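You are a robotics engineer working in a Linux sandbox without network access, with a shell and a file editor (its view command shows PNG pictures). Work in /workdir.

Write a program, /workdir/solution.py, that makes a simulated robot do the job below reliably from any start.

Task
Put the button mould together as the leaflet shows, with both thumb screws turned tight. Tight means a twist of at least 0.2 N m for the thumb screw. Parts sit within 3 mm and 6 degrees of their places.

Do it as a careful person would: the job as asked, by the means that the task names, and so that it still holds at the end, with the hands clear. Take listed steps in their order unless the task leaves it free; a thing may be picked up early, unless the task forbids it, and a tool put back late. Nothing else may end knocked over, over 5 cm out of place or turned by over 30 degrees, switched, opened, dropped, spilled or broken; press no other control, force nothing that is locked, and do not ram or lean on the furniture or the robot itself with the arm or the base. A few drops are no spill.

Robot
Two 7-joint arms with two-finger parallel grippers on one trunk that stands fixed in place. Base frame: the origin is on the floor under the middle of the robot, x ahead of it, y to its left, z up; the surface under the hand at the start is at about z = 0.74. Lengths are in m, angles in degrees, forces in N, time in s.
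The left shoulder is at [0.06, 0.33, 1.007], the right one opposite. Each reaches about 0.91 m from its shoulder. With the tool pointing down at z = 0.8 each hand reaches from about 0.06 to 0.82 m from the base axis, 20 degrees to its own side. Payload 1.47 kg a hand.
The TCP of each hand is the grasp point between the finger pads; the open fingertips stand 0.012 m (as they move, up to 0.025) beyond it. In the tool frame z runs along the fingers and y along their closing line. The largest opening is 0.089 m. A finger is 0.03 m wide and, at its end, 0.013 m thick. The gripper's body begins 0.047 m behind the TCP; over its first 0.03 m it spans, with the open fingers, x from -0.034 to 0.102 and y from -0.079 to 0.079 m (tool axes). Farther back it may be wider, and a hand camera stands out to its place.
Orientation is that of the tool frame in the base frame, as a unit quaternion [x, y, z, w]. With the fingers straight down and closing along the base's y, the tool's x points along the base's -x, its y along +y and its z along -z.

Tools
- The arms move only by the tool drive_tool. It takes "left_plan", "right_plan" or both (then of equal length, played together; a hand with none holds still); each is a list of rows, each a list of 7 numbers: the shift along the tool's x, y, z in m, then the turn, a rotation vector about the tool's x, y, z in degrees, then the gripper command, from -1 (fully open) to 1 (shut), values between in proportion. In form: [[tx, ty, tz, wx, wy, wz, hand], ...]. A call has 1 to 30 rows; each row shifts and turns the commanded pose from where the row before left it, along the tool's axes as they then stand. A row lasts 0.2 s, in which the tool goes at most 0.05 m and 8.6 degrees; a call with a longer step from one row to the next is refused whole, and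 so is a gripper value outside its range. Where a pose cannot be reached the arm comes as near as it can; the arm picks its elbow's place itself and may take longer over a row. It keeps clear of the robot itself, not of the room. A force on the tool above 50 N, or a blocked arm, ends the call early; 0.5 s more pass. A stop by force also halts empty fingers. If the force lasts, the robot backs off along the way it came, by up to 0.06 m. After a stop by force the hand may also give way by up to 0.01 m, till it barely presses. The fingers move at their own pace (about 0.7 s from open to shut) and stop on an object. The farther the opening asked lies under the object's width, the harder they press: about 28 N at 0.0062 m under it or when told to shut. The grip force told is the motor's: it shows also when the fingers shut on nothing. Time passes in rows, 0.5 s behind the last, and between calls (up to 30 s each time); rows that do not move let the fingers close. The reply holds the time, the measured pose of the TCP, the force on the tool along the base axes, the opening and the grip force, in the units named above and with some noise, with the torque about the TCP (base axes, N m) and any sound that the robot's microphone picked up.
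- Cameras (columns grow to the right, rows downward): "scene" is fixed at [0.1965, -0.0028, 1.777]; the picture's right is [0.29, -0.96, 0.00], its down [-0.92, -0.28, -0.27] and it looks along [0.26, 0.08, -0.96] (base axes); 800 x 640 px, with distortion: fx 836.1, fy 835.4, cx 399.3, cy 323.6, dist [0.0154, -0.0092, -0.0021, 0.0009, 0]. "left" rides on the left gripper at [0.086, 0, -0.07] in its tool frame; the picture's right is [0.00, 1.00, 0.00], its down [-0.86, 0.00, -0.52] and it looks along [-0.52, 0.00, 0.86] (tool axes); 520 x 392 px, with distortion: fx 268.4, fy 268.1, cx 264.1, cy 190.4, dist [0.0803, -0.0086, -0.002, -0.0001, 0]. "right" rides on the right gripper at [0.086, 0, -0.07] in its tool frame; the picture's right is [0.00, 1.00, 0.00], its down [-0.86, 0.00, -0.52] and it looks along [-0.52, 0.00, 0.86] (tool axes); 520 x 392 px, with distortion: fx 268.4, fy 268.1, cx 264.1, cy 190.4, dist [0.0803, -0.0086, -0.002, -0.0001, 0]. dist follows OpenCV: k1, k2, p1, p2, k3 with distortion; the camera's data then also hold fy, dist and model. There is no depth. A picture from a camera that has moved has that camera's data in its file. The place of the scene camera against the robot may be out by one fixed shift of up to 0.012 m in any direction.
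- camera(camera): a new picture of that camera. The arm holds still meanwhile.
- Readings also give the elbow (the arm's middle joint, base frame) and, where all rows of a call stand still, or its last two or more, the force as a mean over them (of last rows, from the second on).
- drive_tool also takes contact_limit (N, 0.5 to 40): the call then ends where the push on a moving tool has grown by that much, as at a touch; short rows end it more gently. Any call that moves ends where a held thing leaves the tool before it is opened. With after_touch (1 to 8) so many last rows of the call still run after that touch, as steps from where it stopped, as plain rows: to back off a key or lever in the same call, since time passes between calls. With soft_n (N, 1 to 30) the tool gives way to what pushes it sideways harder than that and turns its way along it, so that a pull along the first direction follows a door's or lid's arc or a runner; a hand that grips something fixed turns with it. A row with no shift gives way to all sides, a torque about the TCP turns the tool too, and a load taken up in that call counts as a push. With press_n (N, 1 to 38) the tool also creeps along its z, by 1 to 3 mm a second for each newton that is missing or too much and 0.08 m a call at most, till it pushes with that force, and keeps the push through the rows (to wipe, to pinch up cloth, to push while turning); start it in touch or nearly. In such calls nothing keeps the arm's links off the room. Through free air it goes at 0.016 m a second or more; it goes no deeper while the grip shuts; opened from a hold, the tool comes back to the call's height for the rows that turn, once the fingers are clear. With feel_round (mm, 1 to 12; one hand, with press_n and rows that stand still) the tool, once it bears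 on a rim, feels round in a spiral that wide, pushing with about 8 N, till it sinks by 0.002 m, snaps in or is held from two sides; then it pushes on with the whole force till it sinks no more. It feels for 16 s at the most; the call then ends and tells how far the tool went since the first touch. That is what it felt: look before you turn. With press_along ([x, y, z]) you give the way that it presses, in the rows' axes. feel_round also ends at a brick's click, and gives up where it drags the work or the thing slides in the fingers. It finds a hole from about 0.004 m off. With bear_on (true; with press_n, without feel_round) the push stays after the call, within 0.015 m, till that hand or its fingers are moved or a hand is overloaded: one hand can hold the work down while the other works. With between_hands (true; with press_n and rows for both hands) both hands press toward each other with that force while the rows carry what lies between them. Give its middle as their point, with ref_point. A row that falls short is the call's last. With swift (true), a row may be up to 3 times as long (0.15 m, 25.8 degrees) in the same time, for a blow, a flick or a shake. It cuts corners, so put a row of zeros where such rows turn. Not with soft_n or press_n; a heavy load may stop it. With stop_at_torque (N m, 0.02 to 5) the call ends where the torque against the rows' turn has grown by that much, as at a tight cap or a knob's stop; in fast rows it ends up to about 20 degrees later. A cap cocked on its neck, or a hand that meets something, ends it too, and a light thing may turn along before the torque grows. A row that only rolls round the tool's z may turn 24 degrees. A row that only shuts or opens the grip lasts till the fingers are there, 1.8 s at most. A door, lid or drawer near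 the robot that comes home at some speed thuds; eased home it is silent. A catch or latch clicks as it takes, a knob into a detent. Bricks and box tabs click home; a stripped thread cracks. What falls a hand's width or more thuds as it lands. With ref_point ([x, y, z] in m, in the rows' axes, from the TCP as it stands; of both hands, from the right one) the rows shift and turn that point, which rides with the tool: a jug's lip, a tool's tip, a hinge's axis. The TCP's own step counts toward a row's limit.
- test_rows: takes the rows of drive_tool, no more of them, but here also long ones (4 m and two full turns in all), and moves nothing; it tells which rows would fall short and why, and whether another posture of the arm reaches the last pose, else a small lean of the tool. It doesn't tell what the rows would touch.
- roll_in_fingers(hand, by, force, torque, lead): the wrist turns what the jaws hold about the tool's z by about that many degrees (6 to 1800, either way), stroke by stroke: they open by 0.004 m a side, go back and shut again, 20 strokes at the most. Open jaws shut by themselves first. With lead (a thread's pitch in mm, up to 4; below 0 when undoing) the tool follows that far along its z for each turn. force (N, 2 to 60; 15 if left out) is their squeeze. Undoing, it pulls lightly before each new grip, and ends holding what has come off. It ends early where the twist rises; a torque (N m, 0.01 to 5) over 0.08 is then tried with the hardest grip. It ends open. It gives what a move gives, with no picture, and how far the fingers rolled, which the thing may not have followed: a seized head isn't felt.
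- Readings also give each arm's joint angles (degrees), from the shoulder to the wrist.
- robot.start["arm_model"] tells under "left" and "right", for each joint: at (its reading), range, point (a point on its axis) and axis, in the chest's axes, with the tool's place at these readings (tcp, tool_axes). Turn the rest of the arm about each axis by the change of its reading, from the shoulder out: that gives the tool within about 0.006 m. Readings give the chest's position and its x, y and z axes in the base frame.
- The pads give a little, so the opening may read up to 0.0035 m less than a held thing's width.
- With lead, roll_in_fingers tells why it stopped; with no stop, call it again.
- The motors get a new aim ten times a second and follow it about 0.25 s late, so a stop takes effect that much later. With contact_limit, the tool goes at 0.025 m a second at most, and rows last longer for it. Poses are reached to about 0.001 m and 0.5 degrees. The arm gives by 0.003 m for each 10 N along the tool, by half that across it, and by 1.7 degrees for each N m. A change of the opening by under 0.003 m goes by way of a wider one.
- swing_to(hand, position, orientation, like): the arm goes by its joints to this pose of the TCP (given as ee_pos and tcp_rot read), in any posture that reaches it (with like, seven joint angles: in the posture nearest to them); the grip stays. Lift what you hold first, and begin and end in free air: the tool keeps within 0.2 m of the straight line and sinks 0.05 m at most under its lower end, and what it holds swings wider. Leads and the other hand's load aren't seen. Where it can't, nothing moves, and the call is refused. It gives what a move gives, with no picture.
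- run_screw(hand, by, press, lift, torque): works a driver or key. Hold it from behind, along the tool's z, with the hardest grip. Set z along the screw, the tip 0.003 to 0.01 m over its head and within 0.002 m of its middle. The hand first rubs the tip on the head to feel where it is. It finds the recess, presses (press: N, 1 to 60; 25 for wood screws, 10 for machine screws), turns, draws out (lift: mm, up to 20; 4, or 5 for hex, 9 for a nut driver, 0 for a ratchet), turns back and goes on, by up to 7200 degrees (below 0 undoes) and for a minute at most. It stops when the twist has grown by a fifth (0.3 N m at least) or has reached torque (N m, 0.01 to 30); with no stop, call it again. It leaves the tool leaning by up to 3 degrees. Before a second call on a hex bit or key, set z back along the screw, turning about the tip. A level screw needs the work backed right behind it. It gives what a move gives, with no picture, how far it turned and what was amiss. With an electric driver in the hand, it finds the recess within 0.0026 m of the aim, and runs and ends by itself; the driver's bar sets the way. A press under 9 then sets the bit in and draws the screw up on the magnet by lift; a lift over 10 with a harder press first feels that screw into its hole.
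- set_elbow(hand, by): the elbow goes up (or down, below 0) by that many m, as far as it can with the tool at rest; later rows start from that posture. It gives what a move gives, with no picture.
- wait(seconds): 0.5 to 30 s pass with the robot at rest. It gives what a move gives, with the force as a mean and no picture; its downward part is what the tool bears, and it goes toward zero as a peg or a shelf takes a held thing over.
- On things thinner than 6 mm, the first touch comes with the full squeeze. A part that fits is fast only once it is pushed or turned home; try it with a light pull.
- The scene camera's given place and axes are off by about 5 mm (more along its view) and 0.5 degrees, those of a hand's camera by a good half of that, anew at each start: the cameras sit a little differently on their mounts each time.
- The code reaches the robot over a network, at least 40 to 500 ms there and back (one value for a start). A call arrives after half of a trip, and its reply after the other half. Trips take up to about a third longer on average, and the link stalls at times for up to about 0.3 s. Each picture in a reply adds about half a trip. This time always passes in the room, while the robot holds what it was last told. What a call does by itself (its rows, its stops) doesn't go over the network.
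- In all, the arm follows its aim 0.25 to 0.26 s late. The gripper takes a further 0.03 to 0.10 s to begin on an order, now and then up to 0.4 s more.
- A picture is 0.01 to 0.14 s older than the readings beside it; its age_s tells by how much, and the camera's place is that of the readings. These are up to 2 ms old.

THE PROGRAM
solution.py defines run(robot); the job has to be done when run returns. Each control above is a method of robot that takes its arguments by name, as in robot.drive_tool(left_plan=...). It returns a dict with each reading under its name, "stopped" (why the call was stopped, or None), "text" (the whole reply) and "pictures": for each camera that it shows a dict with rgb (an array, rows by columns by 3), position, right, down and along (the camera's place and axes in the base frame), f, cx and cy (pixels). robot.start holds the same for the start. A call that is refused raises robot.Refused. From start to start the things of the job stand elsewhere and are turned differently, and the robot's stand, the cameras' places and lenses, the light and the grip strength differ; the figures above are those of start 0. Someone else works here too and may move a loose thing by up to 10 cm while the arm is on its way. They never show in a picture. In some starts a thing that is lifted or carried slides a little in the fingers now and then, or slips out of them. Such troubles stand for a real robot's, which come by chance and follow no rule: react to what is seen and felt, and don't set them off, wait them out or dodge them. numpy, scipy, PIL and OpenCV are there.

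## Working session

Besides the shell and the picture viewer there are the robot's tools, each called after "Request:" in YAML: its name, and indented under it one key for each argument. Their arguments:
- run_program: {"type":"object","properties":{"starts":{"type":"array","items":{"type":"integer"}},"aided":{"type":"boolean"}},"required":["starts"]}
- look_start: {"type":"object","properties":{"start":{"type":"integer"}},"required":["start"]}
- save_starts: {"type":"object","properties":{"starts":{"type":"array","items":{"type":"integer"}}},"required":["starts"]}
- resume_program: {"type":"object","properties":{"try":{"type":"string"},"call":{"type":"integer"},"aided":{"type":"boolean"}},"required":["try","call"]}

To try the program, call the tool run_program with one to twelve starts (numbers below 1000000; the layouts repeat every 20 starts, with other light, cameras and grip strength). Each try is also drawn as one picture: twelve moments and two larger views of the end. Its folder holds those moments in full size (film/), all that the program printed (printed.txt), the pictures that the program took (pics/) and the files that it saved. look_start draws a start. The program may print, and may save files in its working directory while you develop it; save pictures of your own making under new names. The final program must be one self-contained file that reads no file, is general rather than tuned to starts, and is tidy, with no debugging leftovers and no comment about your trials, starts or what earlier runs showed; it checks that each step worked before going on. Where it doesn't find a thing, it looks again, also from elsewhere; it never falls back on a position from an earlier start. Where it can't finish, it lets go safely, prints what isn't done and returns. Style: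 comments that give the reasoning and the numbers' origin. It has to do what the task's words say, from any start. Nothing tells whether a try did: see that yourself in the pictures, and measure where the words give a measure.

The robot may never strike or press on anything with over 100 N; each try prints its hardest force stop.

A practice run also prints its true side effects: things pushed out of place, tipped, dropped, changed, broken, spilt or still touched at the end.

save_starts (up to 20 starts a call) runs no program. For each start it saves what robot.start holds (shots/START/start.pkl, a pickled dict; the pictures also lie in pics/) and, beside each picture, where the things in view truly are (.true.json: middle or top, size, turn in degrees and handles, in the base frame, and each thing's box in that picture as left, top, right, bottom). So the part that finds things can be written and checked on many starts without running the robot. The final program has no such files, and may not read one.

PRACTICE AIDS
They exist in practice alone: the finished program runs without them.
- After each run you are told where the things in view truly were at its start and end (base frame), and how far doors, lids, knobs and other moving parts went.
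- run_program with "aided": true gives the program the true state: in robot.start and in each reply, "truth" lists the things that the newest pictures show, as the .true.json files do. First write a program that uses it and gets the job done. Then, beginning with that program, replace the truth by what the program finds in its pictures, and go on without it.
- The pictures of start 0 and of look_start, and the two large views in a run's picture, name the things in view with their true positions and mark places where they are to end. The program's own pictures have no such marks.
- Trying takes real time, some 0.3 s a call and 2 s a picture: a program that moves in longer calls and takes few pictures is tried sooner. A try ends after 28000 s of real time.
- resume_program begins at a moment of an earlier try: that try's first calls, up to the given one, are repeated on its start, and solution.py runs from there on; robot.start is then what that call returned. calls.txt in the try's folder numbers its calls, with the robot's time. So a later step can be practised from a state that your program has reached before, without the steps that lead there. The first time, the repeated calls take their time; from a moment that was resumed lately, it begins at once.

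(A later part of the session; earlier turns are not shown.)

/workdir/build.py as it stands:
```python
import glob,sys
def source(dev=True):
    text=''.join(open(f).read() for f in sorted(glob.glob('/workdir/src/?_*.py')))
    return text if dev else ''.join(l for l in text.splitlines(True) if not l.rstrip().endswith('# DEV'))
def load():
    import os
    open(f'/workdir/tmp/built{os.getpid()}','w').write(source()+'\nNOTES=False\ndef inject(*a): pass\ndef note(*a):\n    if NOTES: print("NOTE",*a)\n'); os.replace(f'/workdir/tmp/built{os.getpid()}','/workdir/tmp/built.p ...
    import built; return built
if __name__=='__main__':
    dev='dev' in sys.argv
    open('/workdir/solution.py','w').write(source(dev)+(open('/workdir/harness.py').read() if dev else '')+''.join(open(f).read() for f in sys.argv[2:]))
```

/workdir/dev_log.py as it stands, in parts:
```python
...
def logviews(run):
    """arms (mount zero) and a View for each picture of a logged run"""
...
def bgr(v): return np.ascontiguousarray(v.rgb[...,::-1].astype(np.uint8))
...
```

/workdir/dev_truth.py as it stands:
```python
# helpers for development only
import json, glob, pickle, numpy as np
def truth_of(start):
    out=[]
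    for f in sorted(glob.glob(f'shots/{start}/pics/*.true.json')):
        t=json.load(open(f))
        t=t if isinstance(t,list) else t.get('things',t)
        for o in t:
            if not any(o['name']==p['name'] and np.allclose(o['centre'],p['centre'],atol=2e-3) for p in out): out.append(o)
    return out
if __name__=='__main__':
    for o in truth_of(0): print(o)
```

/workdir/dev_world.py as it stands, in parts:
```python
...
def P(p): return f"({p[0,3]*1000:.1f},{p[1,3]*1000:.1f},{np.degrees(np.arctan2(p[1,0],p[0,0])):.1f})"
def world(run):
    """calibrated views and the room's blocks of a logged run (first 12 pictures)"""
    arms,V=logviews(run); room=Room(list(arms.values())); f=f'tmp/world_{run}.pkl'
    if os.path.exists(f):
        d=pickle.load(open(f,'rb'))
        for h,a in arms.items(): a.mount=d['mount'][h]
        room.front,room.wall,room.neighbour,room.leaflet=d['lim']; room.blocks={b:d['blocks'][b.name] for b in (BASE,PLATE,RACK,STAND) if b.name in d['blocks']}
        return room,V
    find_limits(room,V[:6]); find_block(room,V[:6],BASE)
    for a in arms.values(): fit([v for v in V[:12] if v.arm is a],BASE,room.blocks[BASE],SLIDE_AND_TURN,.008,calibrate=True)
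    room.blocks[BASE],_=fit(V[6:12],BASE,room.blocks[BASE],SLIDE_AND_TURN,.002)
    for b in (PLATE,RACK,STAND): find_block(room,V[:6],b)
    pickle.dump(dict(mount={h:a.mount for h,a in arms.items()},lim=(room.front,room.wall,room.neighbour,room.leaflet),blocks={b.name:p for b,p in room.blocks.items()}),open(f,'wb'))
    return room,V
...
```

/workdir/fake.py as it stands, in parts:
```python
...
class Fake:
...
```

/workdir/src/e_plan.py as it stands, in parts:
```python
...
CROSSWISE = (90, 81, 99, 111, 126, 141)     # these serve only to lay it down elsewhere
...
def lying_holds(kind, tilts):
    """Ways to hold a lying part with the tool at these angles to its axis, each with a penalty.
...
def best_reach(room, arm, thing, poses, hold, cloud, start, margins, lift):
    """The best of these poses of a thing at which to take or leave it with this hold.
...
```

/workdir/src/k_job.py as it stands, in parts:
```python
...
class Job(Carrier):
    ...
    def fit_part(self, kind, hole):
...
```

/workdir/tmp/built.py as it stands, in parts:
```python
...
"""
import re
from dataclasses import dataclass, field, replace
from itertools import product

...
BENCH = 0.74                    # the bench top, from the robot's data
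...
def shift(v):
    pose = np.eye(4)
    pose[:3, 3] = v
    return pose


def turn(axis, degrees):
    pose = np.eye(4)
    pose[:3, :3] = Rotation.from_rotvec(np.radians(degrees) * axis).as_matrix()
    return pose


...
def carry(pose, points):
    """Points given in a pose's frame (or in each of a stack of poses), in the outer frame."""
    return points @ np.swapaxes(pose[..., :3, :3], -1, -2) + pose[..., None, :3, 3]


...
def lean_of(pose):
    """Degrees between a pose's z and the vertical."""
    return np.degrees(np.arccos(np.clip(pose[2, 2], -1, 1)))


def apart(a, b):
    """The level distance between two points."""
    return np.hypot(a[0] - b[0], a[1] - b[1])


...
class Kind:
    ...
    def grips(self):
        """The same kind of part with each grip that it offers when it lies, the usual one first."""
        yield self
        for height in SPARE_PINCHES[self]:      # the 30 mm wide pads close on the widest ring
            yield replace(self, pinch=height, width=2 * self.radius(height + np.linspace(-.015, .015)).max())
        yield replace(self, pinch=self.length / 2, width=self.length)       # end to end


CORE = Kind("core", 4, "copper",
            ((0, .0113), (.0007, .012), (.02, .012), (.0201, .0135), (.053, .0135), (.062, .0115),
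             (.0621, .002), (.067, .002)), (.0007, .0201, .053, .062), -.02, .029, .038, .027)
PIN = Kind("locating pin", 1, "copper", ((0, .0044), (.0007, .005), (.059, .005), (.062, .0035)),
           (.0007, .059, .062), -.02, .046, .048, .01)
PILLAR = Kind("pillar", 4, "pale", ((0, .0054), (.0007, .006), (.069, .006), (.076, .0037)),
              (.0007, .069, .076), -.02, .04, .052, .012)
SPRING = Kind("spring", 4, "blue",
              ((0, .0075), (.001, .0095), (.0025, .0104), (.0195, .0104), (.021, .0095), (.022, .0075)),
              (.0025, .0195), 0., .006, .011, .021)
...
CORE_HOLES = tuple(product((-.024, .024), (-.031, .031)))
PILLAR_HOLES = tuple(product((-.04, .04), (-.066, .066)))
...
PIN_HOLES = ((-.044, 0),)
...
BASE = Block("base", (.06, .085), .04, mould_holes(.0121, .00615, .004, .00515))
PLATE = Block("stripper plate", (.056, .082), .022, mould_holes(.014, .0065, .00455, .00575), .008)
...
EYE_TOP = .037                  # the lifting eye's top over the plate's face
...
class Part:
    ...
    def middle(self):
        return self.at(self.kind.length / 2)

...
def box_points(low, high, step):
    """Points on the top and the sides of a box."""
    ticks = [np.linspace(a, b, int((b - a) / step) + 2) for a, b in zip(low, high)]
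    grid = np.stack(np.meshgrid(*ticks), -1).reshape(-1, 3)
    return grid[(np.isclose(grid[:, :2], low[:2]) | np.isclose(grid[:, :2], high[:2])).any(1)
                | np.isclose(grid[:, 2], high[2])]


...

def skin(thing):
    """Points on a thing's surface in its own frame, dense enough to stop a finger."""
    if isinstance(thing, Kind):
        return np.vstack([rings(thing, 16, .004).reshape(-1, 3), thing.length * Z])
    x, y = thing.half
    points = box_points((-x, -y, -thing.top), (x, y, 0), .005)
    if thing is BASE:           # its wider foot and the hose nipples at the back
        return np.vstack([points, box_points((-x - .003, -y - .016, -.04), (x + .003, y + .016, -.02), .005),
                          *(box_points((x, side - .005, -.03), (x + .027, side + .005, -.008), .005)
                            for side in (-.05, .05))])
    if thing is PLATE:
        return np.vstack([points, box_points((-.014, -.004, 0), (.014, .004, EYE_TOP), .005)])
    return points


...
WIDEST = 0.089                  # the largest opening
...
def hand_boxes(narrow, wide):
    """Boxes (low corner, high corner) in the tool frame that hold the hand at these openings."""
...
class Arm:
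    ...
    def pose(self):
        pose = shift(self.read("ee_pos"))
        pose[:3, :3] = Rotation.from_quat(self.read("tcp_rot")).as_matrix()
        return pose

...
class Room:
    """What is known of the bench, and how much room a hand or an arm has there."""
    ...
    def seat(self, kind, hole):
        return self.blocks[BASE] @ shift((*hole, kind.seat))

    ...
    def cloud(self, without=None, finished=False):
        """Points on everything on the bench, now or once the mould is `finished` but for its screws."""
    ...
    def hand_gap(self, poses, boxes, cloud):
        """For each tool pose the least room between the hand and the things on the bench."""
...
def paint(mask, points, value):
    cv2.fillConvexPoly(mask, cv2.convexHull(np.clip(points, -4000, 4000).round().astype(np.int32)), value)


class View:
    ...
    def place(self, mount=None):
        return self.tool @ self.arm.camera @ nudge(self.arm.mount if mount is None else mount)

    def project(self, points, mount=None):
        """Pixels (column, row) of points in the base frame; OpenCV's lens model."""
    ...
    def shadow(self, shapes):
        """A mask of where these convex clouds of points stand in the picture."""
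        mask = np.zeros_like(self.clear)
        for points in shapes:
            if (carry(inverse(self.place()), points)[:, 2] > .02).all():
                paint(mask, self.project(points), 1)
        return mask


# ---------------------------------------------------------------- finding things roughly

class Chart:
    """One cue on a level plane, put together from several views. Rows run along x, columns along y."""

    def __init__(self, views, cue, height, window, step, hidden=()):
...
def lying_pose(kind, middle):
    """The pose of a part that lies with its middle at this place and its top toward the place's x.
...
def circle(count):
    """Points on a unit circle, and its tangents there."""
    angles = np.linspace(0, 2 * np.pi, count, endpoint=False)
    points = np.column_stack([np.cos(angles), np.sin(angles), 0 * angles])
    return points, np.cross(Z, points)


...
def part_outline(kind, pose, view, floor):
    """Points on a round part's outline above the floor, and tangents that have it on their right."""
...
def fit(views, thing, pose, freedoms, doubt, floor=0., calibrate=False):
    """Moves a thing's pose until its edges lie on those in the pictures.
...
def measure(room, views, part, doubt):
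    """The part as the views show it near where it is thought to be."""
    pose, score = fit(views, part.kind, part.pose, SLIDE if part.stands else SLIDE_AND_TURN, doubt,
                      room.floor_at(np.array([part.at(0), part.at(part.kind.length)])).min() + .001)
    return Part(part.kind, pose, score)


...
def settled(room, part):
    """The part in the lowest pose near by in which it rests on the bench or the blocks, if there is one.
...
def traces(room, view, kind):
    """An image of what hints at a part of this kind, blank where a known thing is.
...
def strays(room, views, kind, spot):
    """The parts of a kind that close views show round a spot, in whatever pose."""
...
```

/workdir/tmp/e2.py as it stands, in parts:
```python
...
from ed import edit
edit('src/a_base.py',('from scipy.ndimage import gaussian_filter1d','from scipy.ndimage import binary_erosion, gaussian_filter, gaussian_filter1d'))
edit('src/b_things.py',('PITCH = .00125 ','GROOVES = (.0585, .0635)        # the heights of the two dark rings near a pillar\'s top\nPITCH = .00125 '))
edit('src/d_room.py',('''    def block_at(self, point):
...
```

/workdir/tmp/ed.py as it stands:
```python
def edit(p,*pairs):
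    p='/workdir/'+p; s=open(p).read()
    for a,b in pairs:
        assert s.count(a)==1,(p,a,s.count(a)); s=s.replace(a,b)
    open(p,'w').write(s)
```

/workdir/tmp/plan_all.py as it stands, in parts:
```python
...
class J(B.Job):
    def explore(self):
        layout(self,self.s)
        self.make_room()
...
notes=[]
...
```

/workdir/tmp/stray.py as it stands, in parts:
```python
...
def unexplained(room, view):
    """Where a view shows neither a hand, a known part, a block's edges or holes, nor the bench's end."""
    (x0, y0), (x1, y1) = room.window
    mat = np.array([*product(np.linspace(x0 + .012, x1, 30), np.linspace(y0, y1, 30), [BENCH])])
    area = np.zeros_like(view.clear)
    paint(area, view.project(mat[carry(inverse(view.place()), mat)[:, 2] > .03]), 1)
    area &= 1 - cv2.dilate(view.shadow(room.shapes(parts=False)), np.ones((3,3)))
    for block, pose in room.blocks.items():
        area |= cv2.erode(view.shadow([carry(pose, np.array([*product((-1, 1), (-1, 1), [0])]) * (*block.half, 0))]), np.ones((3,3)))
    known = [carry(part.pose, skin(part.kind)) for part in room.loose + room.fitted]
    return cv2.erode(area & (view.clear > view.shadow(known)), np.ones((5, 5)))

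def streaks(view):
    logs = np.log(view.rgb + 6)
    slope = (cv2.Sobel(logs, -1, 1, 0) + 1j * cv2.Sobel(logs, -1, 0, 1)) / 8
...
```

View /workdir/tmp/m.png

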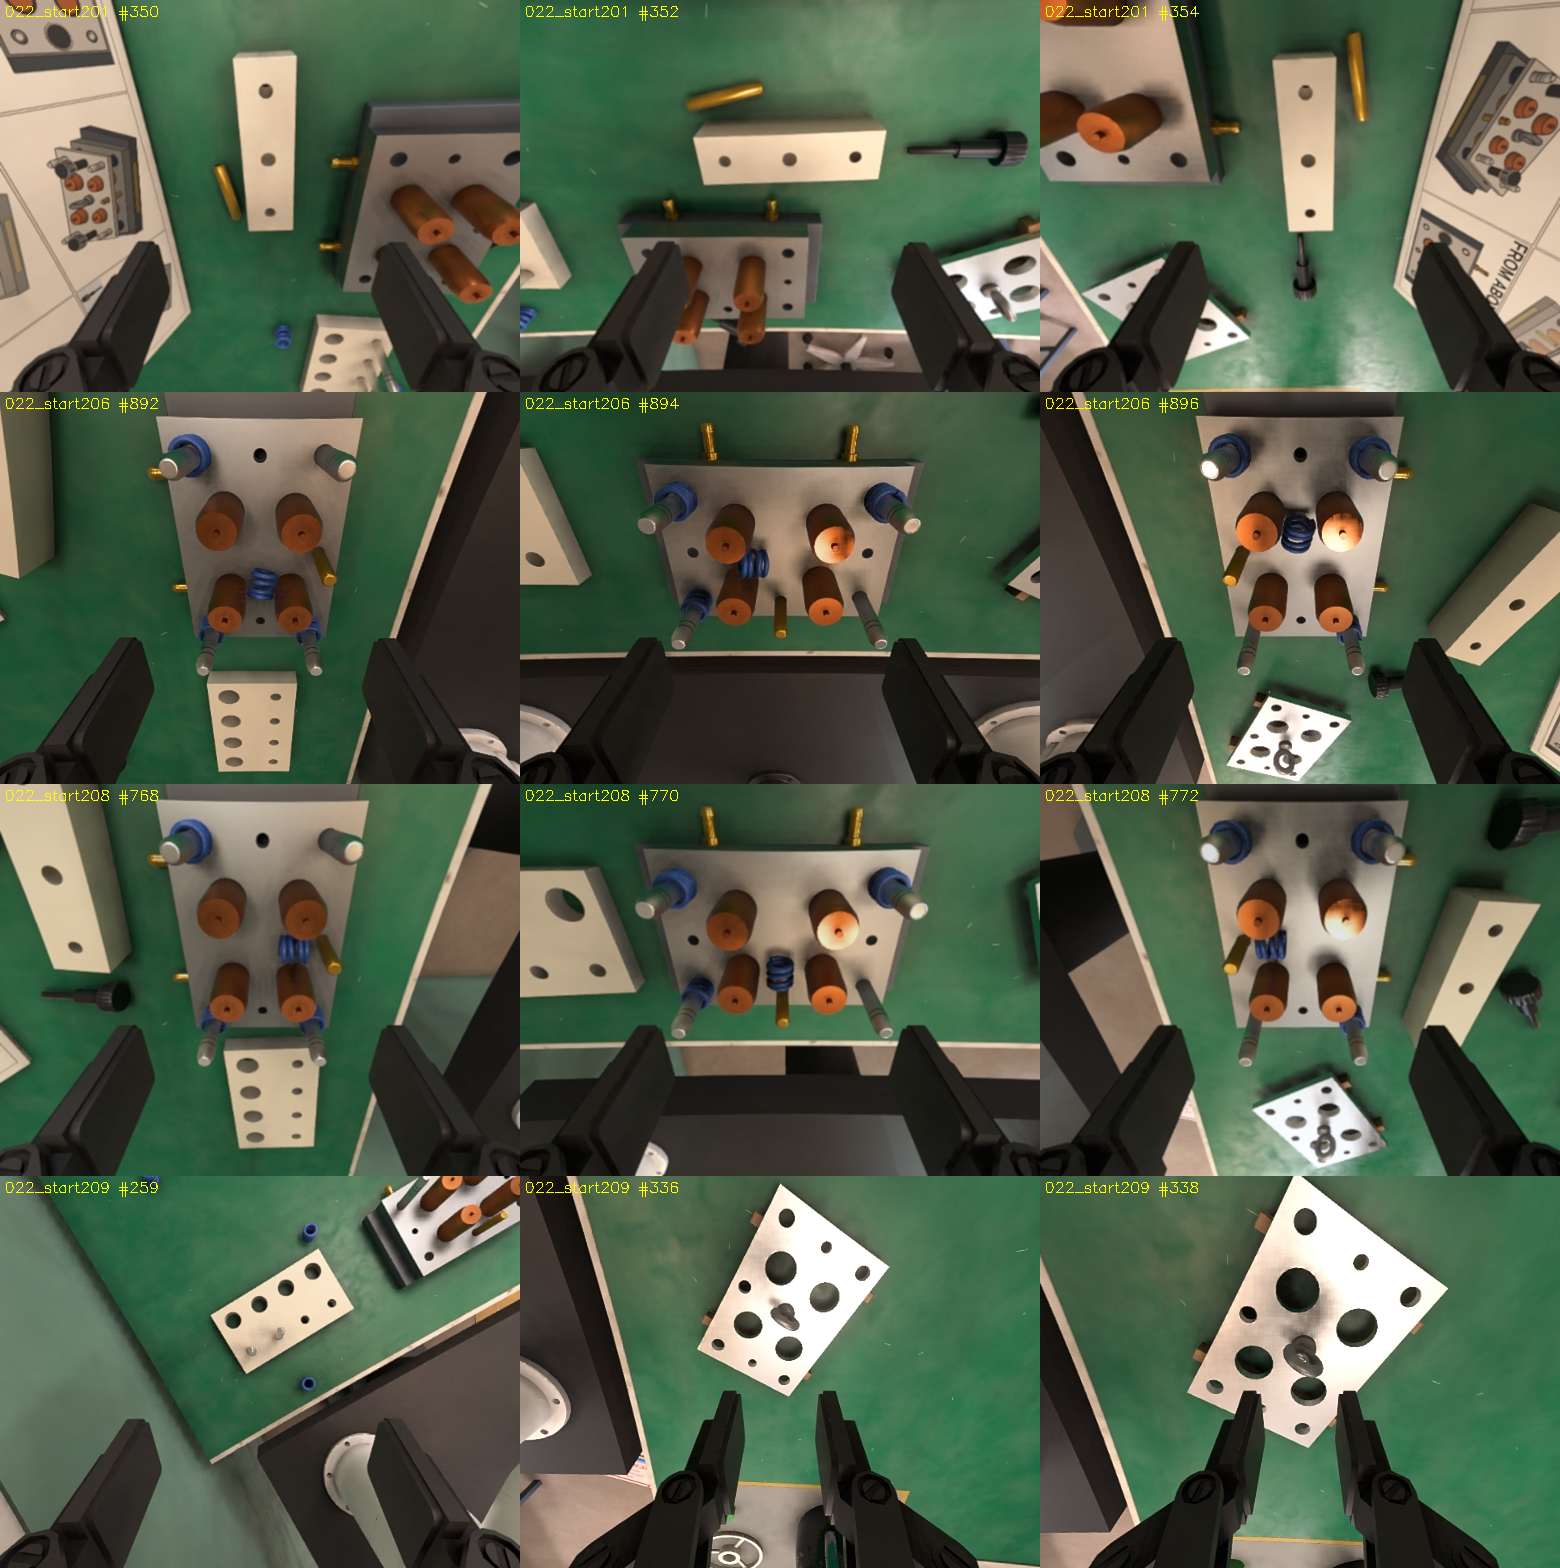

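```bash
cd /workdir; grep -n "limits" runs/022_start201/trace.txt; cat > tmp/t52.py <<'E'
import sys; sys.path.insert(0,'/workdir'); sys.path.insert(0,'/workdir/tmp')
from plan_all import *
J.look_closely=lambda s,spot:None
for yaw in (104,-76):
    job=J(fake.Fake(B,1)); job.s=1; job.explore(); room=job.room
    room.leaflet=shift((float(sys.argv[1]),float(sys.argv[2]),BENCH))
    room.fitted=[Part(CORE,room.seat(CORE,h)) for h in CORE_HOLES]; room.loose=[p for p in room.loose if p.kind not in (CORE,PIN)]
    part=Part(PIN,lying_pose(PIN,shift((.717,-.024,0))@turn(Z,yaw))); room.loose.append(part); cloud=room.cloud(part)
    for grip in PIN.grips():
        for pen,hold in lying_holds(grip,CROSSWISE):
            low=part.pose@hold; g=room.hand_gap(low[None],hand_boxes(grip.width,min(WIDEST,grip.width+.008)),cloud)[0]
            if g>.0015:
                r=[best_reach(room,a,grip,part.pose[None],hold,cloud,a.joints,(.011,.007,.004),.1) for a in job.arms]
                print(yaw,grip.pinch,round(180-lean_of(low)),round(g*1000,1),[x and round(x.cost,1) for x in r])
    room.missing=lambda k:0; notes.clear()
    try: job.fit_part(PIN,PIN_HOLES[0]); print('ok',[n[1] for n in notes if n[0]=='move'])
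    except B.Trouble as e: print(e)
E
export OMP_NUM_THREADS=1 OPENBLAS_NUM_THREADS=1; set -- $(grep "limits" runs/022_start201/trace.txt | head -1 | sed -E 's/.*\[ *(.*)\].*/\1/'); python3 tmp/t52.py $1 $2
```

```text
13:NOTE limits 0.40300000000000025 -0.5239999999999999 0.478000000000001 [ 0.78 -0.05] 0.9379547238349915
104 0.031 0 5.0 [None, None]
104 0.031 0 5.0 [None, None]
104 0.031 0 5.0 [None, None]
104 0.031 0 5.0 [None, None]
104 0.031 0 5.0 [None, None]
104 0.031 0 5.0 [None, None]
104 0.031 0 5.0 [None, None]
104 0.031 0 5.0 [None, None]
no locating pin is within reach
-76 0.031 0 5.0 [None, None]
-76 0.031 0 5.0 [None, None]
-76 0.031 0 5.0 [None, None]
-76 0.031 0 5.0 [None, None]
-76 0.031 0 5.0 [None, None]
-76 0.031 0 5.0 [None, None]
-76 0.031 0 5.0 [None, None]
-76 0.031 0 5.0 [None, None]
no locating pin is within reach
```

```bash
cd /workdir; cp -r src tmp/src_v1b; sed -n 30,62p src/h_stray.py; sed -n 120,156p src/h_stray.py; cat dev_log.py; grep -n "calibrated" runs/022_start20[68]/trace.txt
```

```text
def traces(room, view, kind):
    """An image of what hints at a part of this kind, blank where a known thing is.

    For most kinds that is their colour. A pillar mirrors whatever is round it, but its flanks and
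    its reflections all run along it: its image holds the direction of the edges, as complex numbers
    with the angle doubled.
    """
    free = view.clear > view.shadow([carry(part.pose, skin(part.kind)) for part in room.loose + room.fitted])
    if kind is not PILLAR:
        return gaussian_filter(view.cues[kind.cue] * free, 1)
    (x0, y0), (x1, y1) = room.window
    mat = np.array([*product(np.linspace(x0 + .012, x1, 30), np.linspace(y0, y1, 30), [BENCH])])
    mat = view.shadow([mat[carry(inverse(view.place()), mat)[:, 2] > .03]])
    faces = view.shadow([carry(pose, np.array([*product((-1, 1), (-1, 1), [0])]) * (*block.half, 0))
                         for block, pose in room.blocks.items()])
    plain = binary_erosion(mat > view.shadow(room.shapes(parts=False))) | binary_erosion(faces)
    logs = np.log(view.rgb + 6)
    slopes = (cv2.Sobel(logs, -1, 1, 0) + 1j * cv2.Sobel(logs, -1, 0, 1)) / 8
    edges = (slopes ** 2).mean(2) / ((abs(slopes) ** 2).mean(2) + .02 ** 2)     # smudges stay under 0.02
    return gaussian_filter(edges * binary_erosion(plain & free, np.ones((5, 5))), 1.2)


def likeness(view, image, kind, middles, axes):
    """For each of many poses, how well a part there explains a view's traces."""
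    shares = np.linspace(.04, .96, 10)
    radii = kind.radius(shares * kind.length)
    foot, top = (view.project(middles + k * kind.length * axes) @ (1, 1j) for k in (-.5, .5))
    normals = 1j * np.exp(1j * np.angle(top - foot))
    scale = view.lens["f"] / carry(inverse(view.place()), middles)[:, 2]
    image = np.pad(image, 1)            # pixels are complex numbers here; beyond the picture all is 0
    axis = foot[:, None] + shares * (top - foot)[:, None] + 1.5 + 1.5j
    return middles, axes, worth


def strays(room, views, kind, spot):
    """The parts of a kind that close views show round a spot, in whatever pose."""
    images = [traces(room, view, kind) for view in views]

    def scores(middles, axes):
        return np.mean([likeness(view, image, kind, middles, axes) for view, image in zip(views, images)], 0)

    for poses in (upright_poses, tilted_poses):
        middles, axes, worth = poses(room, kind, spot, scores)
        for _ in range(5):
            best = worth.argmax()
            # A coloured part's likeness is 0.65 or more, and that of the base's brass nipples under 0.5.
            if worth[best] < (.2 if kind is PILLAR else .55):
                break
            axis = axes[best] * (1 if axes[best, 2] > 0 else -1)
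            part = Part(kind, along(middles[best] - kind.length / 2 * axis, axis))
            note("stray", kind.name, poses.__name__, round(float(worth[best]), 2), np.round(part.middle * 1000).tolist(), round(lean_of(part.pose)))  # DEV
            if poses is upright_poses:
                part = measure(room, views, part, .002)
            elif kind is not PILLAR:
                fits = [fit(views, kind, pose, np.eye(6), .004, BENCH)
                        for pose in (part.pose, part.reversed)[:1 if part.stands else 2]]
                free = Part(kind, *max(fits, key=lambda found: found[1]))
                part = measure(room, views, settled(room, free), .002)
                part = part if part.score > free.score - .1 else free       # it may lean on a block's side
            elif part := by_its_grooves(views, settled(room, part)):
                part = measure(room, views, settled(room, part), .002)
            note("  ->", part and round(float(part.score), 2))  # DEV
            # A lying pillar's edges are faint, but its grooves have vouched for it.
            if part and part.score > (.35 if kind is PILLAR and not part.stands else .6):
                yield replace(part, score=worth[best] + part.score)
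            worth[(np.linalg.norm(middles - middles[best], axis=1) < .012) & (abs(axes @ axis) > .95)] = -9


import pickle, sys, types, re, numpy as np
sys.path.insert(0,'/workdir')
import build; S=build.load()
def logviews(run):
    """arms (mount zero) and a View for each picture of a logged run"""
    L=pickle.load(open(f'/workdir/runs/{run}/log.pkl','rb'))
    if L[0]['name']=='start': r=L[0]['reply']; L=L[1:]
    else: r=pickle.load(open(f'/workdir/shots/{run.split("start")[1]}/start.pkl','rb'))
    rob=types.SimpleNamespace(start=r); rd=dict(r)
    arms={h:S.Arm(rob,rd,h) for h in('left','right')}; out=[]
    for e in L:
        r=e['reply']
        if e['name']=='camera':
            h=e['args']['camera']
            if h=='scene': continue
            v=S.View(arms[h],r['pictures'][h],arms['right' if h=='left' else 'left']); v.n=e['n']; v.truth=r.get('truth'); v.opening=arms[h].opening; v.rd=dict(rd); out.append(v)
        else: rd.update({k:v for k,v in r.items() if k.startswith(('left_','right_'))})
    return arms,out
def bgr(v): return np.ascontiguousarray(v.rgb[...,::-1].astype(np.uint8))
def show(v):
    c=v.cues; im=np.zeros(v.rgb.shape)
    for k,col in dict(mat=(0,90,0),pale=(150,150,150),copper=(0,110,255),blue=(255,60,0),black=(200,0,200)).items(): im+=c[k][...,None]*col
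    im[v.clear==0]=im[v.clear==0]*.3+30
    return np.clip(im,0,255).astype(np.uint8)
runs/022_start206/trace.txt:20:NOTE calibrated left 3 1.0 [-0.04 -0.88 -5.58 -0.36  4.78  1.06]
runs/022_start206/trace.txt:28:NOTE calibrated right 3 0.9930966469428008 [ 3.47 -1.79  2.06 -0.56  6.57 -4.95]
runs/022_start208/trace.txt:21:NOTE calibrated left 3 1.0 [ 0.22  1.34  5.84  4.01  5.28 -0.67]
runs/022_start208/trace.txt:29:NOTE calibrated right 3 1.0 [ 0.15 -1.54 -1.03  3.18  1.63 -2.58]
```

```bash
cd /workdir; python3 - <<'E'
import sys; sys.path.insert(0,'tmp')
from ed import edit
edit('src/a_base.py',("import re\n","import re\nfrom copy import copy\n"))
edit('src/b_things.py',('''

def skin(thing):''','''EYE = box_points((-.014, -.004, 0), (.014, .004, EYE_TOP), .005)


def skin(thing):'''),('''        return np.vstack([points, box_points((-.014, -.004, 0), (.014, .004, EYE_TOP), .005)])
''','''        return np.vstack([points, EYE])
'''))
edit('src/f_view.py',('''                paint(mask, self.project(points), 1)
        return mask
''','''                paint(mask, self.project(points), 1)
        return mask

    def past(self, shapes):
        """The same view, blind where these shapes stand."""
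        view = copy(self)
        view.clear = self.clear & (1 - self.shadow(shapes))
        return view
'''))
edit('src/h_stray.py',('''    """An image of what hints at a part of this kind, blank where a known thing is.
''','''    """An image of what hints at a part of this kind.
'''),('''    free = view.clear > view.shadow([carry(part.pose, skin(part.kind)) for part in room.loose + room.fitted])
''',''),("view.cues[kind.cue] * free","view.cues[kind.cue] * view.clear"),("binary_erosion(plain & free,","binary_erosion(plain & view.clear,"),
('''    images = [traces(room, view, kind) for view in views]
''','''    known = [carry(part.pose, skin(part.kind)) for part in room.loose + room.fitted]
    known += [carry(pose, EYE) for block, pose in room.blocks.items() if block is PLATE]
    views = [view.past(known) for view in views]
    images = [traces(room, view, kind) for view in views]
'''),
('''            if poses is upright_poses:
                part = measure(room, views, part, .002)
''','''            if poses is upright_poses:
                # A spring is as long as it is wide, so only its edges tell whether it has fallen over.
                floor = shift((part.pose[2, 3] - BENCH) * Z)
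                fallen = [Part(kind, floor @ lying_pose(kind, part.pose @ turn(Z, yaw)))
                          for yaw in range(0, 180, 30) if kind is SPRING]
                part = max((measure(room, views, guess, .002) for guess in (part, *fallen)),
                           key=lambda found: found.score)
'''))
E
cat > tmp/t53.py <<'E'
"""stray spring on the base: t53.py run n1,n2,n3"""
import sys; sys.path.insert(0,'/workdir')
from dev_world import *
import built as B
def room_of(run,fitted):
    room,V=world(run); room.fitted=[Part(k,room.seat(k,h)) for k,hs in fitted for h in hs]
    return room,V
full=[(CORE,CORE_HOLES),(PIN,PIN_HOLES),(PILLAR,PILLAR_HOLES),(SPRING,PILLAR_HOLES[1:])]
for run in ('022_start206','022_start208'):
    room,V=room_of(run,full); c=room.blocks[BASE][:3,3]
    near=[v for v in V if v.n>500 and np.linalg.norm(v.tool[:3,3]-c-(0,0,.12))<.005]
    trip=[near[i:i+3] for i in range(len(near)-2) if near[i+2].n-near[i].n<=5]
    for views in trip[-8::2]:
        found=sorted(strays(room,views,SPRING,c[:2]),key=lambda p:-p.score)
        print(run,views[0].n,[(np.round((p.middle-c)*1000).tolist(),round(lean_of(p.pose)),round(np.degrees(np.arctan2(p.pose[1,2],p.pose[0,2]))),round(p.score,2)) for p in found[:3]],flush=True)
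E
export OMP_NUM_THREADS=1 OPENBLAS_NUM_THREADS=1; python3 tmp/t53.py
```

```text
022_start206 501 [([-2.0, 20.0, 14.0], 63, 78, np.float64(1.77)), ([-2.0, 20.0, 12.0], 5, -122, np.float64(1.55)), ([-2.0, 18.0, 10.0], 90, 73, np.float64(1.45))]
022_start206 652 [([-2.0, 20.0, 14.0], 66, 78, np.float64(1.74)), ([-2.0, 20.0, 15.0], 44, 83, np.float64(1.56)), ([-2.0, 20.0, 13.0], 7, -93, np.float64(1.45))]
022_start206 782 [([-2.0, 20.0, 15.0], 133, -98, np.float64(1.64)), ([-2.0, 19.0, 11.0], 5, -173, np.float64(1.49)), ([-2.0, 20.0, 12.0], 8, -126, np.float64(1.48))]
022_start206 892 [([-2.0, 20.0, 15.0], 127, -100, np.float64(1.72))]Shell command timed out.
Tool interaction exceeded 880.0 seconds.
```

```bash

```

```text
(no output)
```

```bash
cd /workdir; free -m; ps aux --sort=-rss | head -5 | cut -c1-200; ls -la runs/022_start20[68]/log.pkl; df -h /workdir | tail -1
```

```text
               total        used        free      shared  buff/cache   available
Mem:            3987         233        3858          13          38        3754
Swap:              0           0           0
USER       PID %CPU %MEM    VSZ   RSS TTY      STAT START   TIME COMMAND
root         1  0.7  0.3  69588 13064 ?        S<Ll 16:17   1:04 /process_api --firecracker-init --addr 0.0.0.0:2024 --max-ws-buffer-size 32768 --block-local-connections --log-vsock-port 5002 --contro
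agent     2608  0.0  0.1   5392  4252 ?        Ss   18:39   0:00 bash /dev/fd/3
agent     2622  0.0  0.1   7112  4196 ?        R    18:39   0:00 ps aux --sort=-rss
-rw-r--r-- 1 agent agent 214082676 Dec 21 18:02 runs/022_start206/log.pkl
-rw-r--r-- 1 agent agent 197774747 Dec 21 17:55 runs/022_start208/log.pkl
/dev/vda        252G  4.8G   77G   6% /
```

```bash
cd /workdir; python3 - <<'E'
import sys; sys.path.insert(0,'tmp')
from ed import edit
edit('dev_log.py',("def logviews(run):","def logviews(run,want=None):"),("            if h=='scene': continue\n","            if h=='scene' or (want and len(out)>=12 and not want(e['n'],arms[h])): continue\n"))
edit('dev_world.py',("def world(run):","def world(run,want=None):"),("    arms,V=logviews(run); room=Room(list(arms.values())); f=","    arms,V=logviews(run,want); room=Room(list(arms.values())); f="))
E
cat > tmp/t53.py <<'E'
"""stray spring on the base"""
import sys; sys.path.insert(0,'/workdir')
from dev_world import *
import built as B
full=[(CORE,CORE_HOLES),(PIN,PIN_HOLES),(PILLAR,PILLAR_HOLES),(SPRING,PILLAR_HOLES[1:])]
run=sys.argv[1]; c=np.array([float(sys.argv[2]),float(sys.argv[3]),.78])
room,V=world(run,lambda n,arm:n>400 and np.linalg.norm(arm.pose[:3,3]-c-(0,0,.12))<.005)
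room.fitted=[Part(k,room.seat(k,h)) for k,hs in full for h in hs]; c=room.blocks[BASE][:3,3]
near=V[12:]
trip=[near[i:i+3] for i in range(len(near)-2) if near[i+2].n-near[i].n<=5]
for views in trip[-8::2]:
    found=sorted(strays(room,views,SPRING,c[:2]),key=lambda p:-p.score)
    print(run,views[0].n,[(np.round((p.middle-c)*1000).tolist(),round(lean_of(p.pose)),round(np.degrees(np.arctan2(p.pose[1,2],p.pose[0,2]))),round(float(p.score),2)) for p in found[:4]],flush=True)
E
export OMP_NUM_THREADS=1 OPENBLAS_NUM_THREADS=1; ulimit -v 3000000; timeout 200 python3 tmp/t53.py 022_start208 .44 .09; python3 - <<'E'
import pickle
L=pickle.load(open('/workdir/runs/022_start206/log.pkl','rb'))
for e in L[-12:]:
    if e['name']=='camera': print([ (o['name'],o.get('middle') or o.get('centre'),o.get('size')) for o in e['reply']['truth'] if 'spring' in o['name']])
E
```

```text
022_start208 428 [([-22.0, 1.0, 10.0], 2, -91, 1.57), ([-23.0, 2.0, 10.0], 90, 88, 1.48), ([-22.0, 2.0, 10.0], 0, 27, 1.33)]
022_start208 598 [([-22.0, 2.0, 10.0], 0, -79, 1.58), ([-23.0, 2.0, 10.0], 90, 0, 1.56), ([-22.0, 3.0, 11.0], 4, 89, 1.4)]
022_start208 768 [([-22.0, 2.0, 10.0], 2, 97, 1.65), ([-22.0, 2.0, 10.0], 90, 88, 1.58), ([-21.0, 2.0, 11.0], 5, 144, 1.4)]
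[('die spring', [0.38, -0.077, 0.791], [0.022, 0.021, 0.022]), ('die spring', [0.3, 0.056, 0.791], [0.022, 0.021, 0.022]), ('die spring', [0.338, 0.01, 0.793], [0.022, 0.021, 0.022]), ('die spring', [0.38, 0.056, 0.791], [0.022, 0.021, 0.022])]
[('die spring', [0.38, -0.077, 0.791], [0.022, 0.021, 0.022]), ('die spring', [0.3, 0.056, 0.791], [0.022, 0.021, 0.022]), ('die spring', [0.338, 0.01, 0.793], [0.022, 0.021, 0.022]), ('die spring', [0.38, 0.056, 0.791], [0.022, 0.021, 0.022])]
[('die spring', [0.38, -0.077, 0.791], [0.022, 0.021, 0.022]), ('die spring', [0.3, 0.056, 0.791], [0.022, 0.021, 0.022]), ('die spring', [0.338, 0.01, 0.793], [0.022, 0.021, 0.022]), ('die spring', [0.38, 0.056, 0.791], [0.022, 0.021, 0.022])]
[('die spring', [0.38, -0.077, 0.791], [0.022, 0.021, 0.022]), ('die spring', [0.3, 0.056, 0.791], [0.022, 0.021, 0.022]), ('die spring', [0.338, 0.01, 0.793], [0.022, 0.021, 0.022]), ('die spring', [0.38, 0.056, 0.791], [0.022, 0.021, 0.022])]
[('die spring', [0.38, -0.077, 0.791], [0.022, 0.021, 0.022]), ('die spring', [0.3, 0.056, 0.791], [0.022, 0.021, 0.022]), ('die spring', [0.338, 0.01, 0.793], [0.022, 0.021, 0.022]), ('die spring', [0.38, 0.056, 0.791], [0.022, 0.021, 0.022])]
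```

```bash
cd /workdir; python3 - <<'E'
import sys; sys.path.insert(0,'tmp')
from ed import edit
edit('src/h_stray.py',('''    views = [view.past(known) for view in views]
    images = [traces(room, view, kind) for view in views]
''','''    images = [traces(room, view.past(known), kind) for view in views]
'''),
('''            if poses is upright_poses:
                # A spring''','''            open_views = [view.past([shape for shape in known if view.span(shape.mean(0)) < view.span(part.middle)])
                          for view in views]
            if poses is upright_poses:
                # A spring'''),
("max((measure(room, views, guess, .002)","max((measure(room, open_views, guess, .002)"),
("[fit(views, kind, pose, np.eye(6)","[fit(open_views, kind, pose, np.eye(6)"),
("part = measure(room, views, settled(room, free), .002)","part = measure(room, open_views, settled(room, free), .002)"),
("part = measure(room, views, settled(room, part), .002)","part = measure(room, open_views, settled(room, part), .002)"),
)
edit('src/f_view.py',('''    def past(self, shapes):''','''    def span(self, point):
        return apart(self.place()[:3, 3], point)

    def past(self, shapes):'''))
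E
cat > tmp/t54.py <<'E'
import sys; sys.path.insert(0,'/workdir')
from dev_world import *
import built as B
full=[(CORE,CORE_HOLES),(PIN,PIN_HOLES),(PILLAR,PILLAR_HOLES),(SPRING,PILLAR_HOLES[1:])]
run='022_start208'; c=np.array([.44,.09,.78])
room,V=world(run,lambda n,arm:n in (768,770,772))
room.fitted=[Part(k,room.seat(k,h)) for k,hs in full for h in hs]; c=room.blocks[BASE][:3,3]; views=V[12:]
known=[carry(p.pose,skin(p.kind)) for p in room.fitted]; mid=c+(-.022,.002,0)
ov=[v.past([s for s in known if v.span(s.mean(0))<v.span(mid)]) for v in views]
rows=[]
for name,g in [('stand',Part(SPRING,shift(mid)))]+[(y,Part(SPRING,shift(.04*Z)@lying_pose(SPRING,shift(mid)@turn(Z,y)))) for y in (0,30,90)]:
    p=measure(room,ov,g,.002); print(name,round(p.score,2),np.round((p.middle-c)*1000),round(np.degrees(np.arctan2(p.pose[1,2],p.pose[0,2]))))
    ims=[]
    for v in ov:
        im=bgr(v); im[v.clear==0]//=2; im=cv2.resize(im,None,fx=5,fy=5,interpolation=cv2.INTER_CUBIC)
        pts,_=part_outline(SPRING,p.pose,v,.781); px=v.project(carry(p.pose,pts))
        for q in px: cv2.circle(im,tuple(((q+.5)*5).round().astype(int)),2,(0,255,255),-1)
        x,y=((v.project(p.middle[None])[0]+.5)*5).astype(int); ims.append(im[y-150:y+150,x-150:x+150])
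    rows.append(np.hstack(ims))
cv2.imwrite('tmp/m.png',np.vstack(rows))
E
export OMP_NUM_THREADS=1 OPENBLAS_NUM_THREADS=1; ulimit -v 3000000; timeout 200 python3 tmp/t53.py 022_start208 .44 .09; timeout 200 python3 tmp/t53.py 022_start206 .34 -.01; timeout 100 python3 tmp/t54.py
```

```text
022_start208 428 [([-23.0, 1.0, 10.0], 3, -93, 1.56), ([-22.0, 2.0, 10.0], 1, -74, 1.31)]
022_start208 598 [([-23.0, 2.0, 10.0], 90, 0, 1.5)]
022_start208 768 [([-22.0, 1.0, 11.0], 4, -85, 1.57), ([-21.0, 2.0, 11.0], 6, 144, 1.32)]
022_start206 501 [([-2.0, 20.0, 14.0], 63, 78, 1.73), ([-1.0, 19.0, 16.0], 148, -109, 1.49), ([-2.0, 20.0, 15.0], 48, -98, 1.44)]
022_start206 652 [([-2.0, 20.0, 14.0], 117, -102, 1.7), ([-1.0, 20.0, 15.0], 141, -108, 1.44)]
022_start206 782 [([-2.0, 20.0, 14.0], 121, -102, 1.69)]
022_start206 892 [([-2.0, 20.0, 14.0], 120, -102, 1.67)]
stand 0.59 [-22.   2.  11.] 0
0 0.71 [-22.   2.  10.] 0
30 0.41 [-23.   1.  10.] 30
90 0.59 [-23.   1.  10.] 93
```

View /workdir/tmp/m.png

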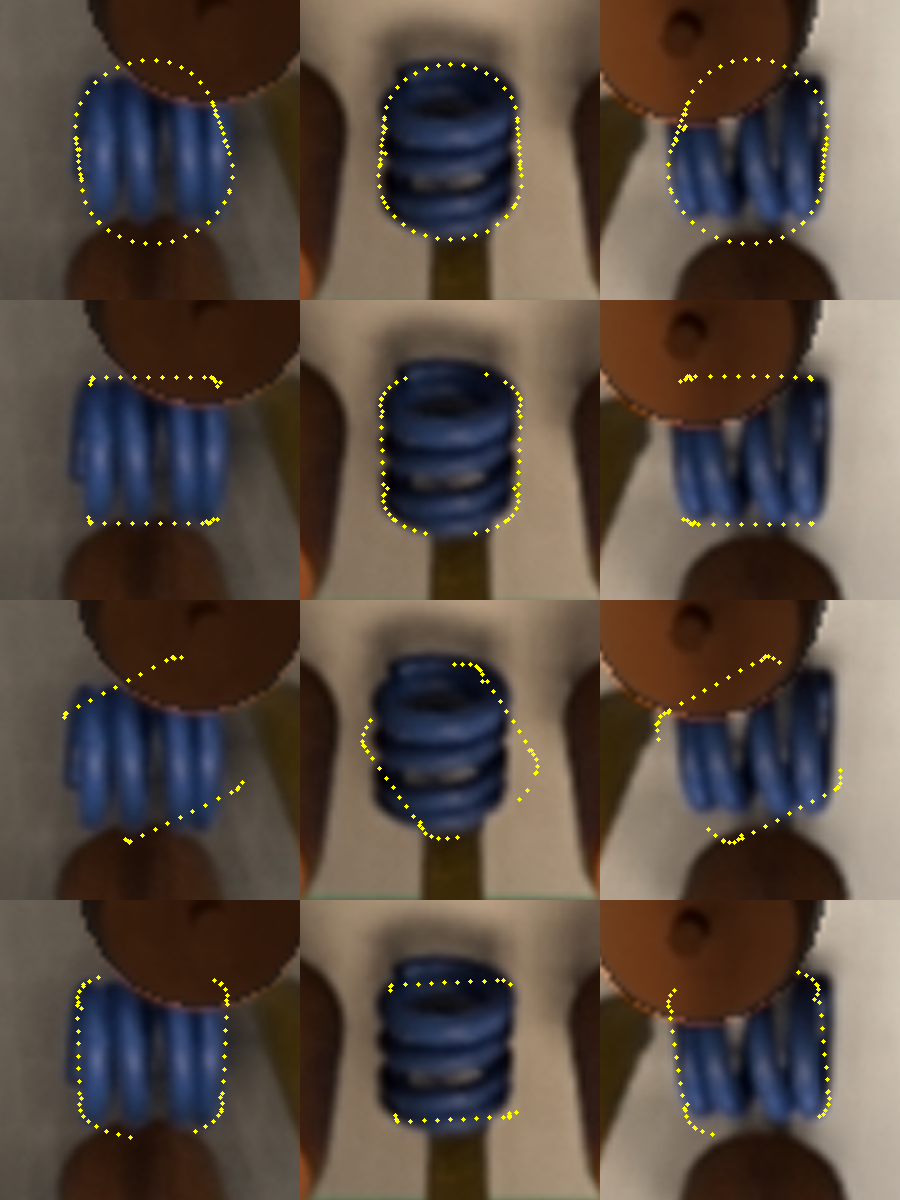

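```bash
cd /workdir; ls; wc -l src/*.py; diff -r src tmp/src_v1b; ls tmp | head -100; ls runs 2>/dev/null | tail -5
```

```text
build.py
dev_drops.py
dev_log.py
dev_truth.py
dev_world.py
fake.py
geo0.py
geo1.py
geo2.py
harness.py
kin0.py
kin1.py
mont.py
pics
probe_work.py
runs
shots
solution.py
src
start0
tmp
   83 src/a_base.py
  153 src/b_things.py
  184 src/c_arm.py
  196 src/d_room.py
  114 src/e_plan.py
  329 src/f_view.py
   90 src/g_find.py
  204 src/h_stray.py
   87 src/i_hands.py
   94 src/j_survey.py
  346 src/k_job.py
 1880 total
diff -r src/a_base.py tmp/src_v1b/a_base.py
12d11
< from copy import copy
diff -r src/b_things.py tmp/src_v1b/b_things.py
138d137
< EYE = box_points((-.014, -.004, 0), (.014, .004, EYE_TOP), .005)
152c151
<         return np.vstack([points, EYE])
---
>         return np.vstack([points, box_points((-.014, -.004, 0), (.014, .004, EYE_TOP), .005)])
diff -r src/f_view.py tmp/src_v1b/f_view.py
96,104d95
<     def span(self, point):
<         return apart(self.place()[:3, 3], point)
< 
<     def past(self, shapes):
<         """The same view, blind where these shapes stand."""
<         view = copy(self)
<         view.clear = self.clear & (1 - self.shadow(shapes))
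<         return view
< 
diff -r src/h_stray.py tmp/src_v1b/h_stray.py
33c33
<     """An image of what hints at a part of this kind.
---
>     """An image of what hints at a part of this kind, blank where a known thing is.
38a39
>     free = view.clear > view.shadow([carry(part.pose, skin(part.kind)) for part in room.loose + room.fitted])
40c41
<         return gaussian_filter(view.cues[kind.cue] * view.clear, 1)
---
>         return gaussian_filter(view.cues[kind.cue] * free, 1)
50c51
<     return gaussian_filter(edges * binary_erosion(plain & view.clear, np.ones((5, 5))), 1.2)
---
>     return gaussian_filter(edges * binary_erosion(plain & free, np.ones((5, 5))), 1.2)
124,126c125
<     known = [carry(part.pose, skin(part.kind)) for part in room.loose + room.fitted]
<     known += [carry(pose, EYE) for block, pose in room.blocks.items() if block is PLATE]
<     images = [traces(room, view.past(known), kind) for view in views]
---
>     images = [traces(room, view, kind) for view in views]
141,142d139
<             open_views = [view.past([shape for shape in known if view.span(shape.mean(0)) < view.span(part.middle)])
<                           for view in views]
144,149c141
<                 # A spring is as long as it is wide, so only its edges tell whether it has fallen over.
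<                 floor = shift((part.pose[2, 3] - BENCH) * Z)
<                 fallen = [Part(kind, floor @ lying_pose(kind, part.pose @ turn(Z, yaw)))
<                           for yaw in range(0, 180, 30) if kind is SPRING]
<                 part = max((measure(room, open_views, guess, .002) for guess in (part, *fallen)),
<                            key=lambda found: found.score)
---
>                 part = measure(room, views, part, .002)
151c143
<                 fits = [fit(open_views, kind, pose, np.eye(6), .004, BENCH)
---
>                 fits = [fit(views, kind, pose, np.eye(6), .004, BENCH)
154c146
<                 part = measure(room, open_views, settled(room, free), .002)
---
>                 part = measure(room, views, settled(room, free), .002)
157c149
<                 part = measure(room, open_views, settled(room, part), .002)
---
>                 part = measure(room, views, settled(room, part), .002)
a.png
built.py
calls.py
corr.npy
drift.pkl
dropdata.py
e1.py
e2.py
ed.py
end119.png
f0.pkl
f1.pkl
inject.py
inject2.py
inject3.py
leaf.png
log.pkl
m.png
m2.png
mk.py
mkbench.py
mkheld.py
mon.py
mounts0.pkl
o.txt
o0.txt
o1.txt
p0.txt
p1.txt
pa0.txt
pa1.txt
pick1.py
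pics.py
plan_all.py
platedata.py
probe8.py
probe_survey.py
sc0.png
sc1.png
sc2.png
sc3.png
sc4.png
solution_v1.py
sp117.png
src_before_strays
src_v1b
stray.py
t1.py
t10.py
t11.py
t12.py
t13.py
t2.py
t20.py
t21.py
t22.py
t23.py
t24.py
t25.py
t26.py
t27.py
t28.py
t3.py
t30.py
t31.py
t32.py
t33.py
t34.py
t35.py
t36.py
t37.py
t38.py
t39.py
t4.py
t40.py
t41.py
t42.py
t43.py
t44.py
t45.py
t46.py
t47.py
t48.py
t49.py
t5.py
t50.py
t51.py
t52.py
t53.py
t54.py
t6.py
t7.py
t8.py
t9.py
trace.txt
world_012_start23.pkl
world_012_start24.pkl
world_012_start25.pkl
world_012_start26.pkl
world_012_start29.pkl
022_start205
022_start206
022_start207
022_start208
022_start209
```

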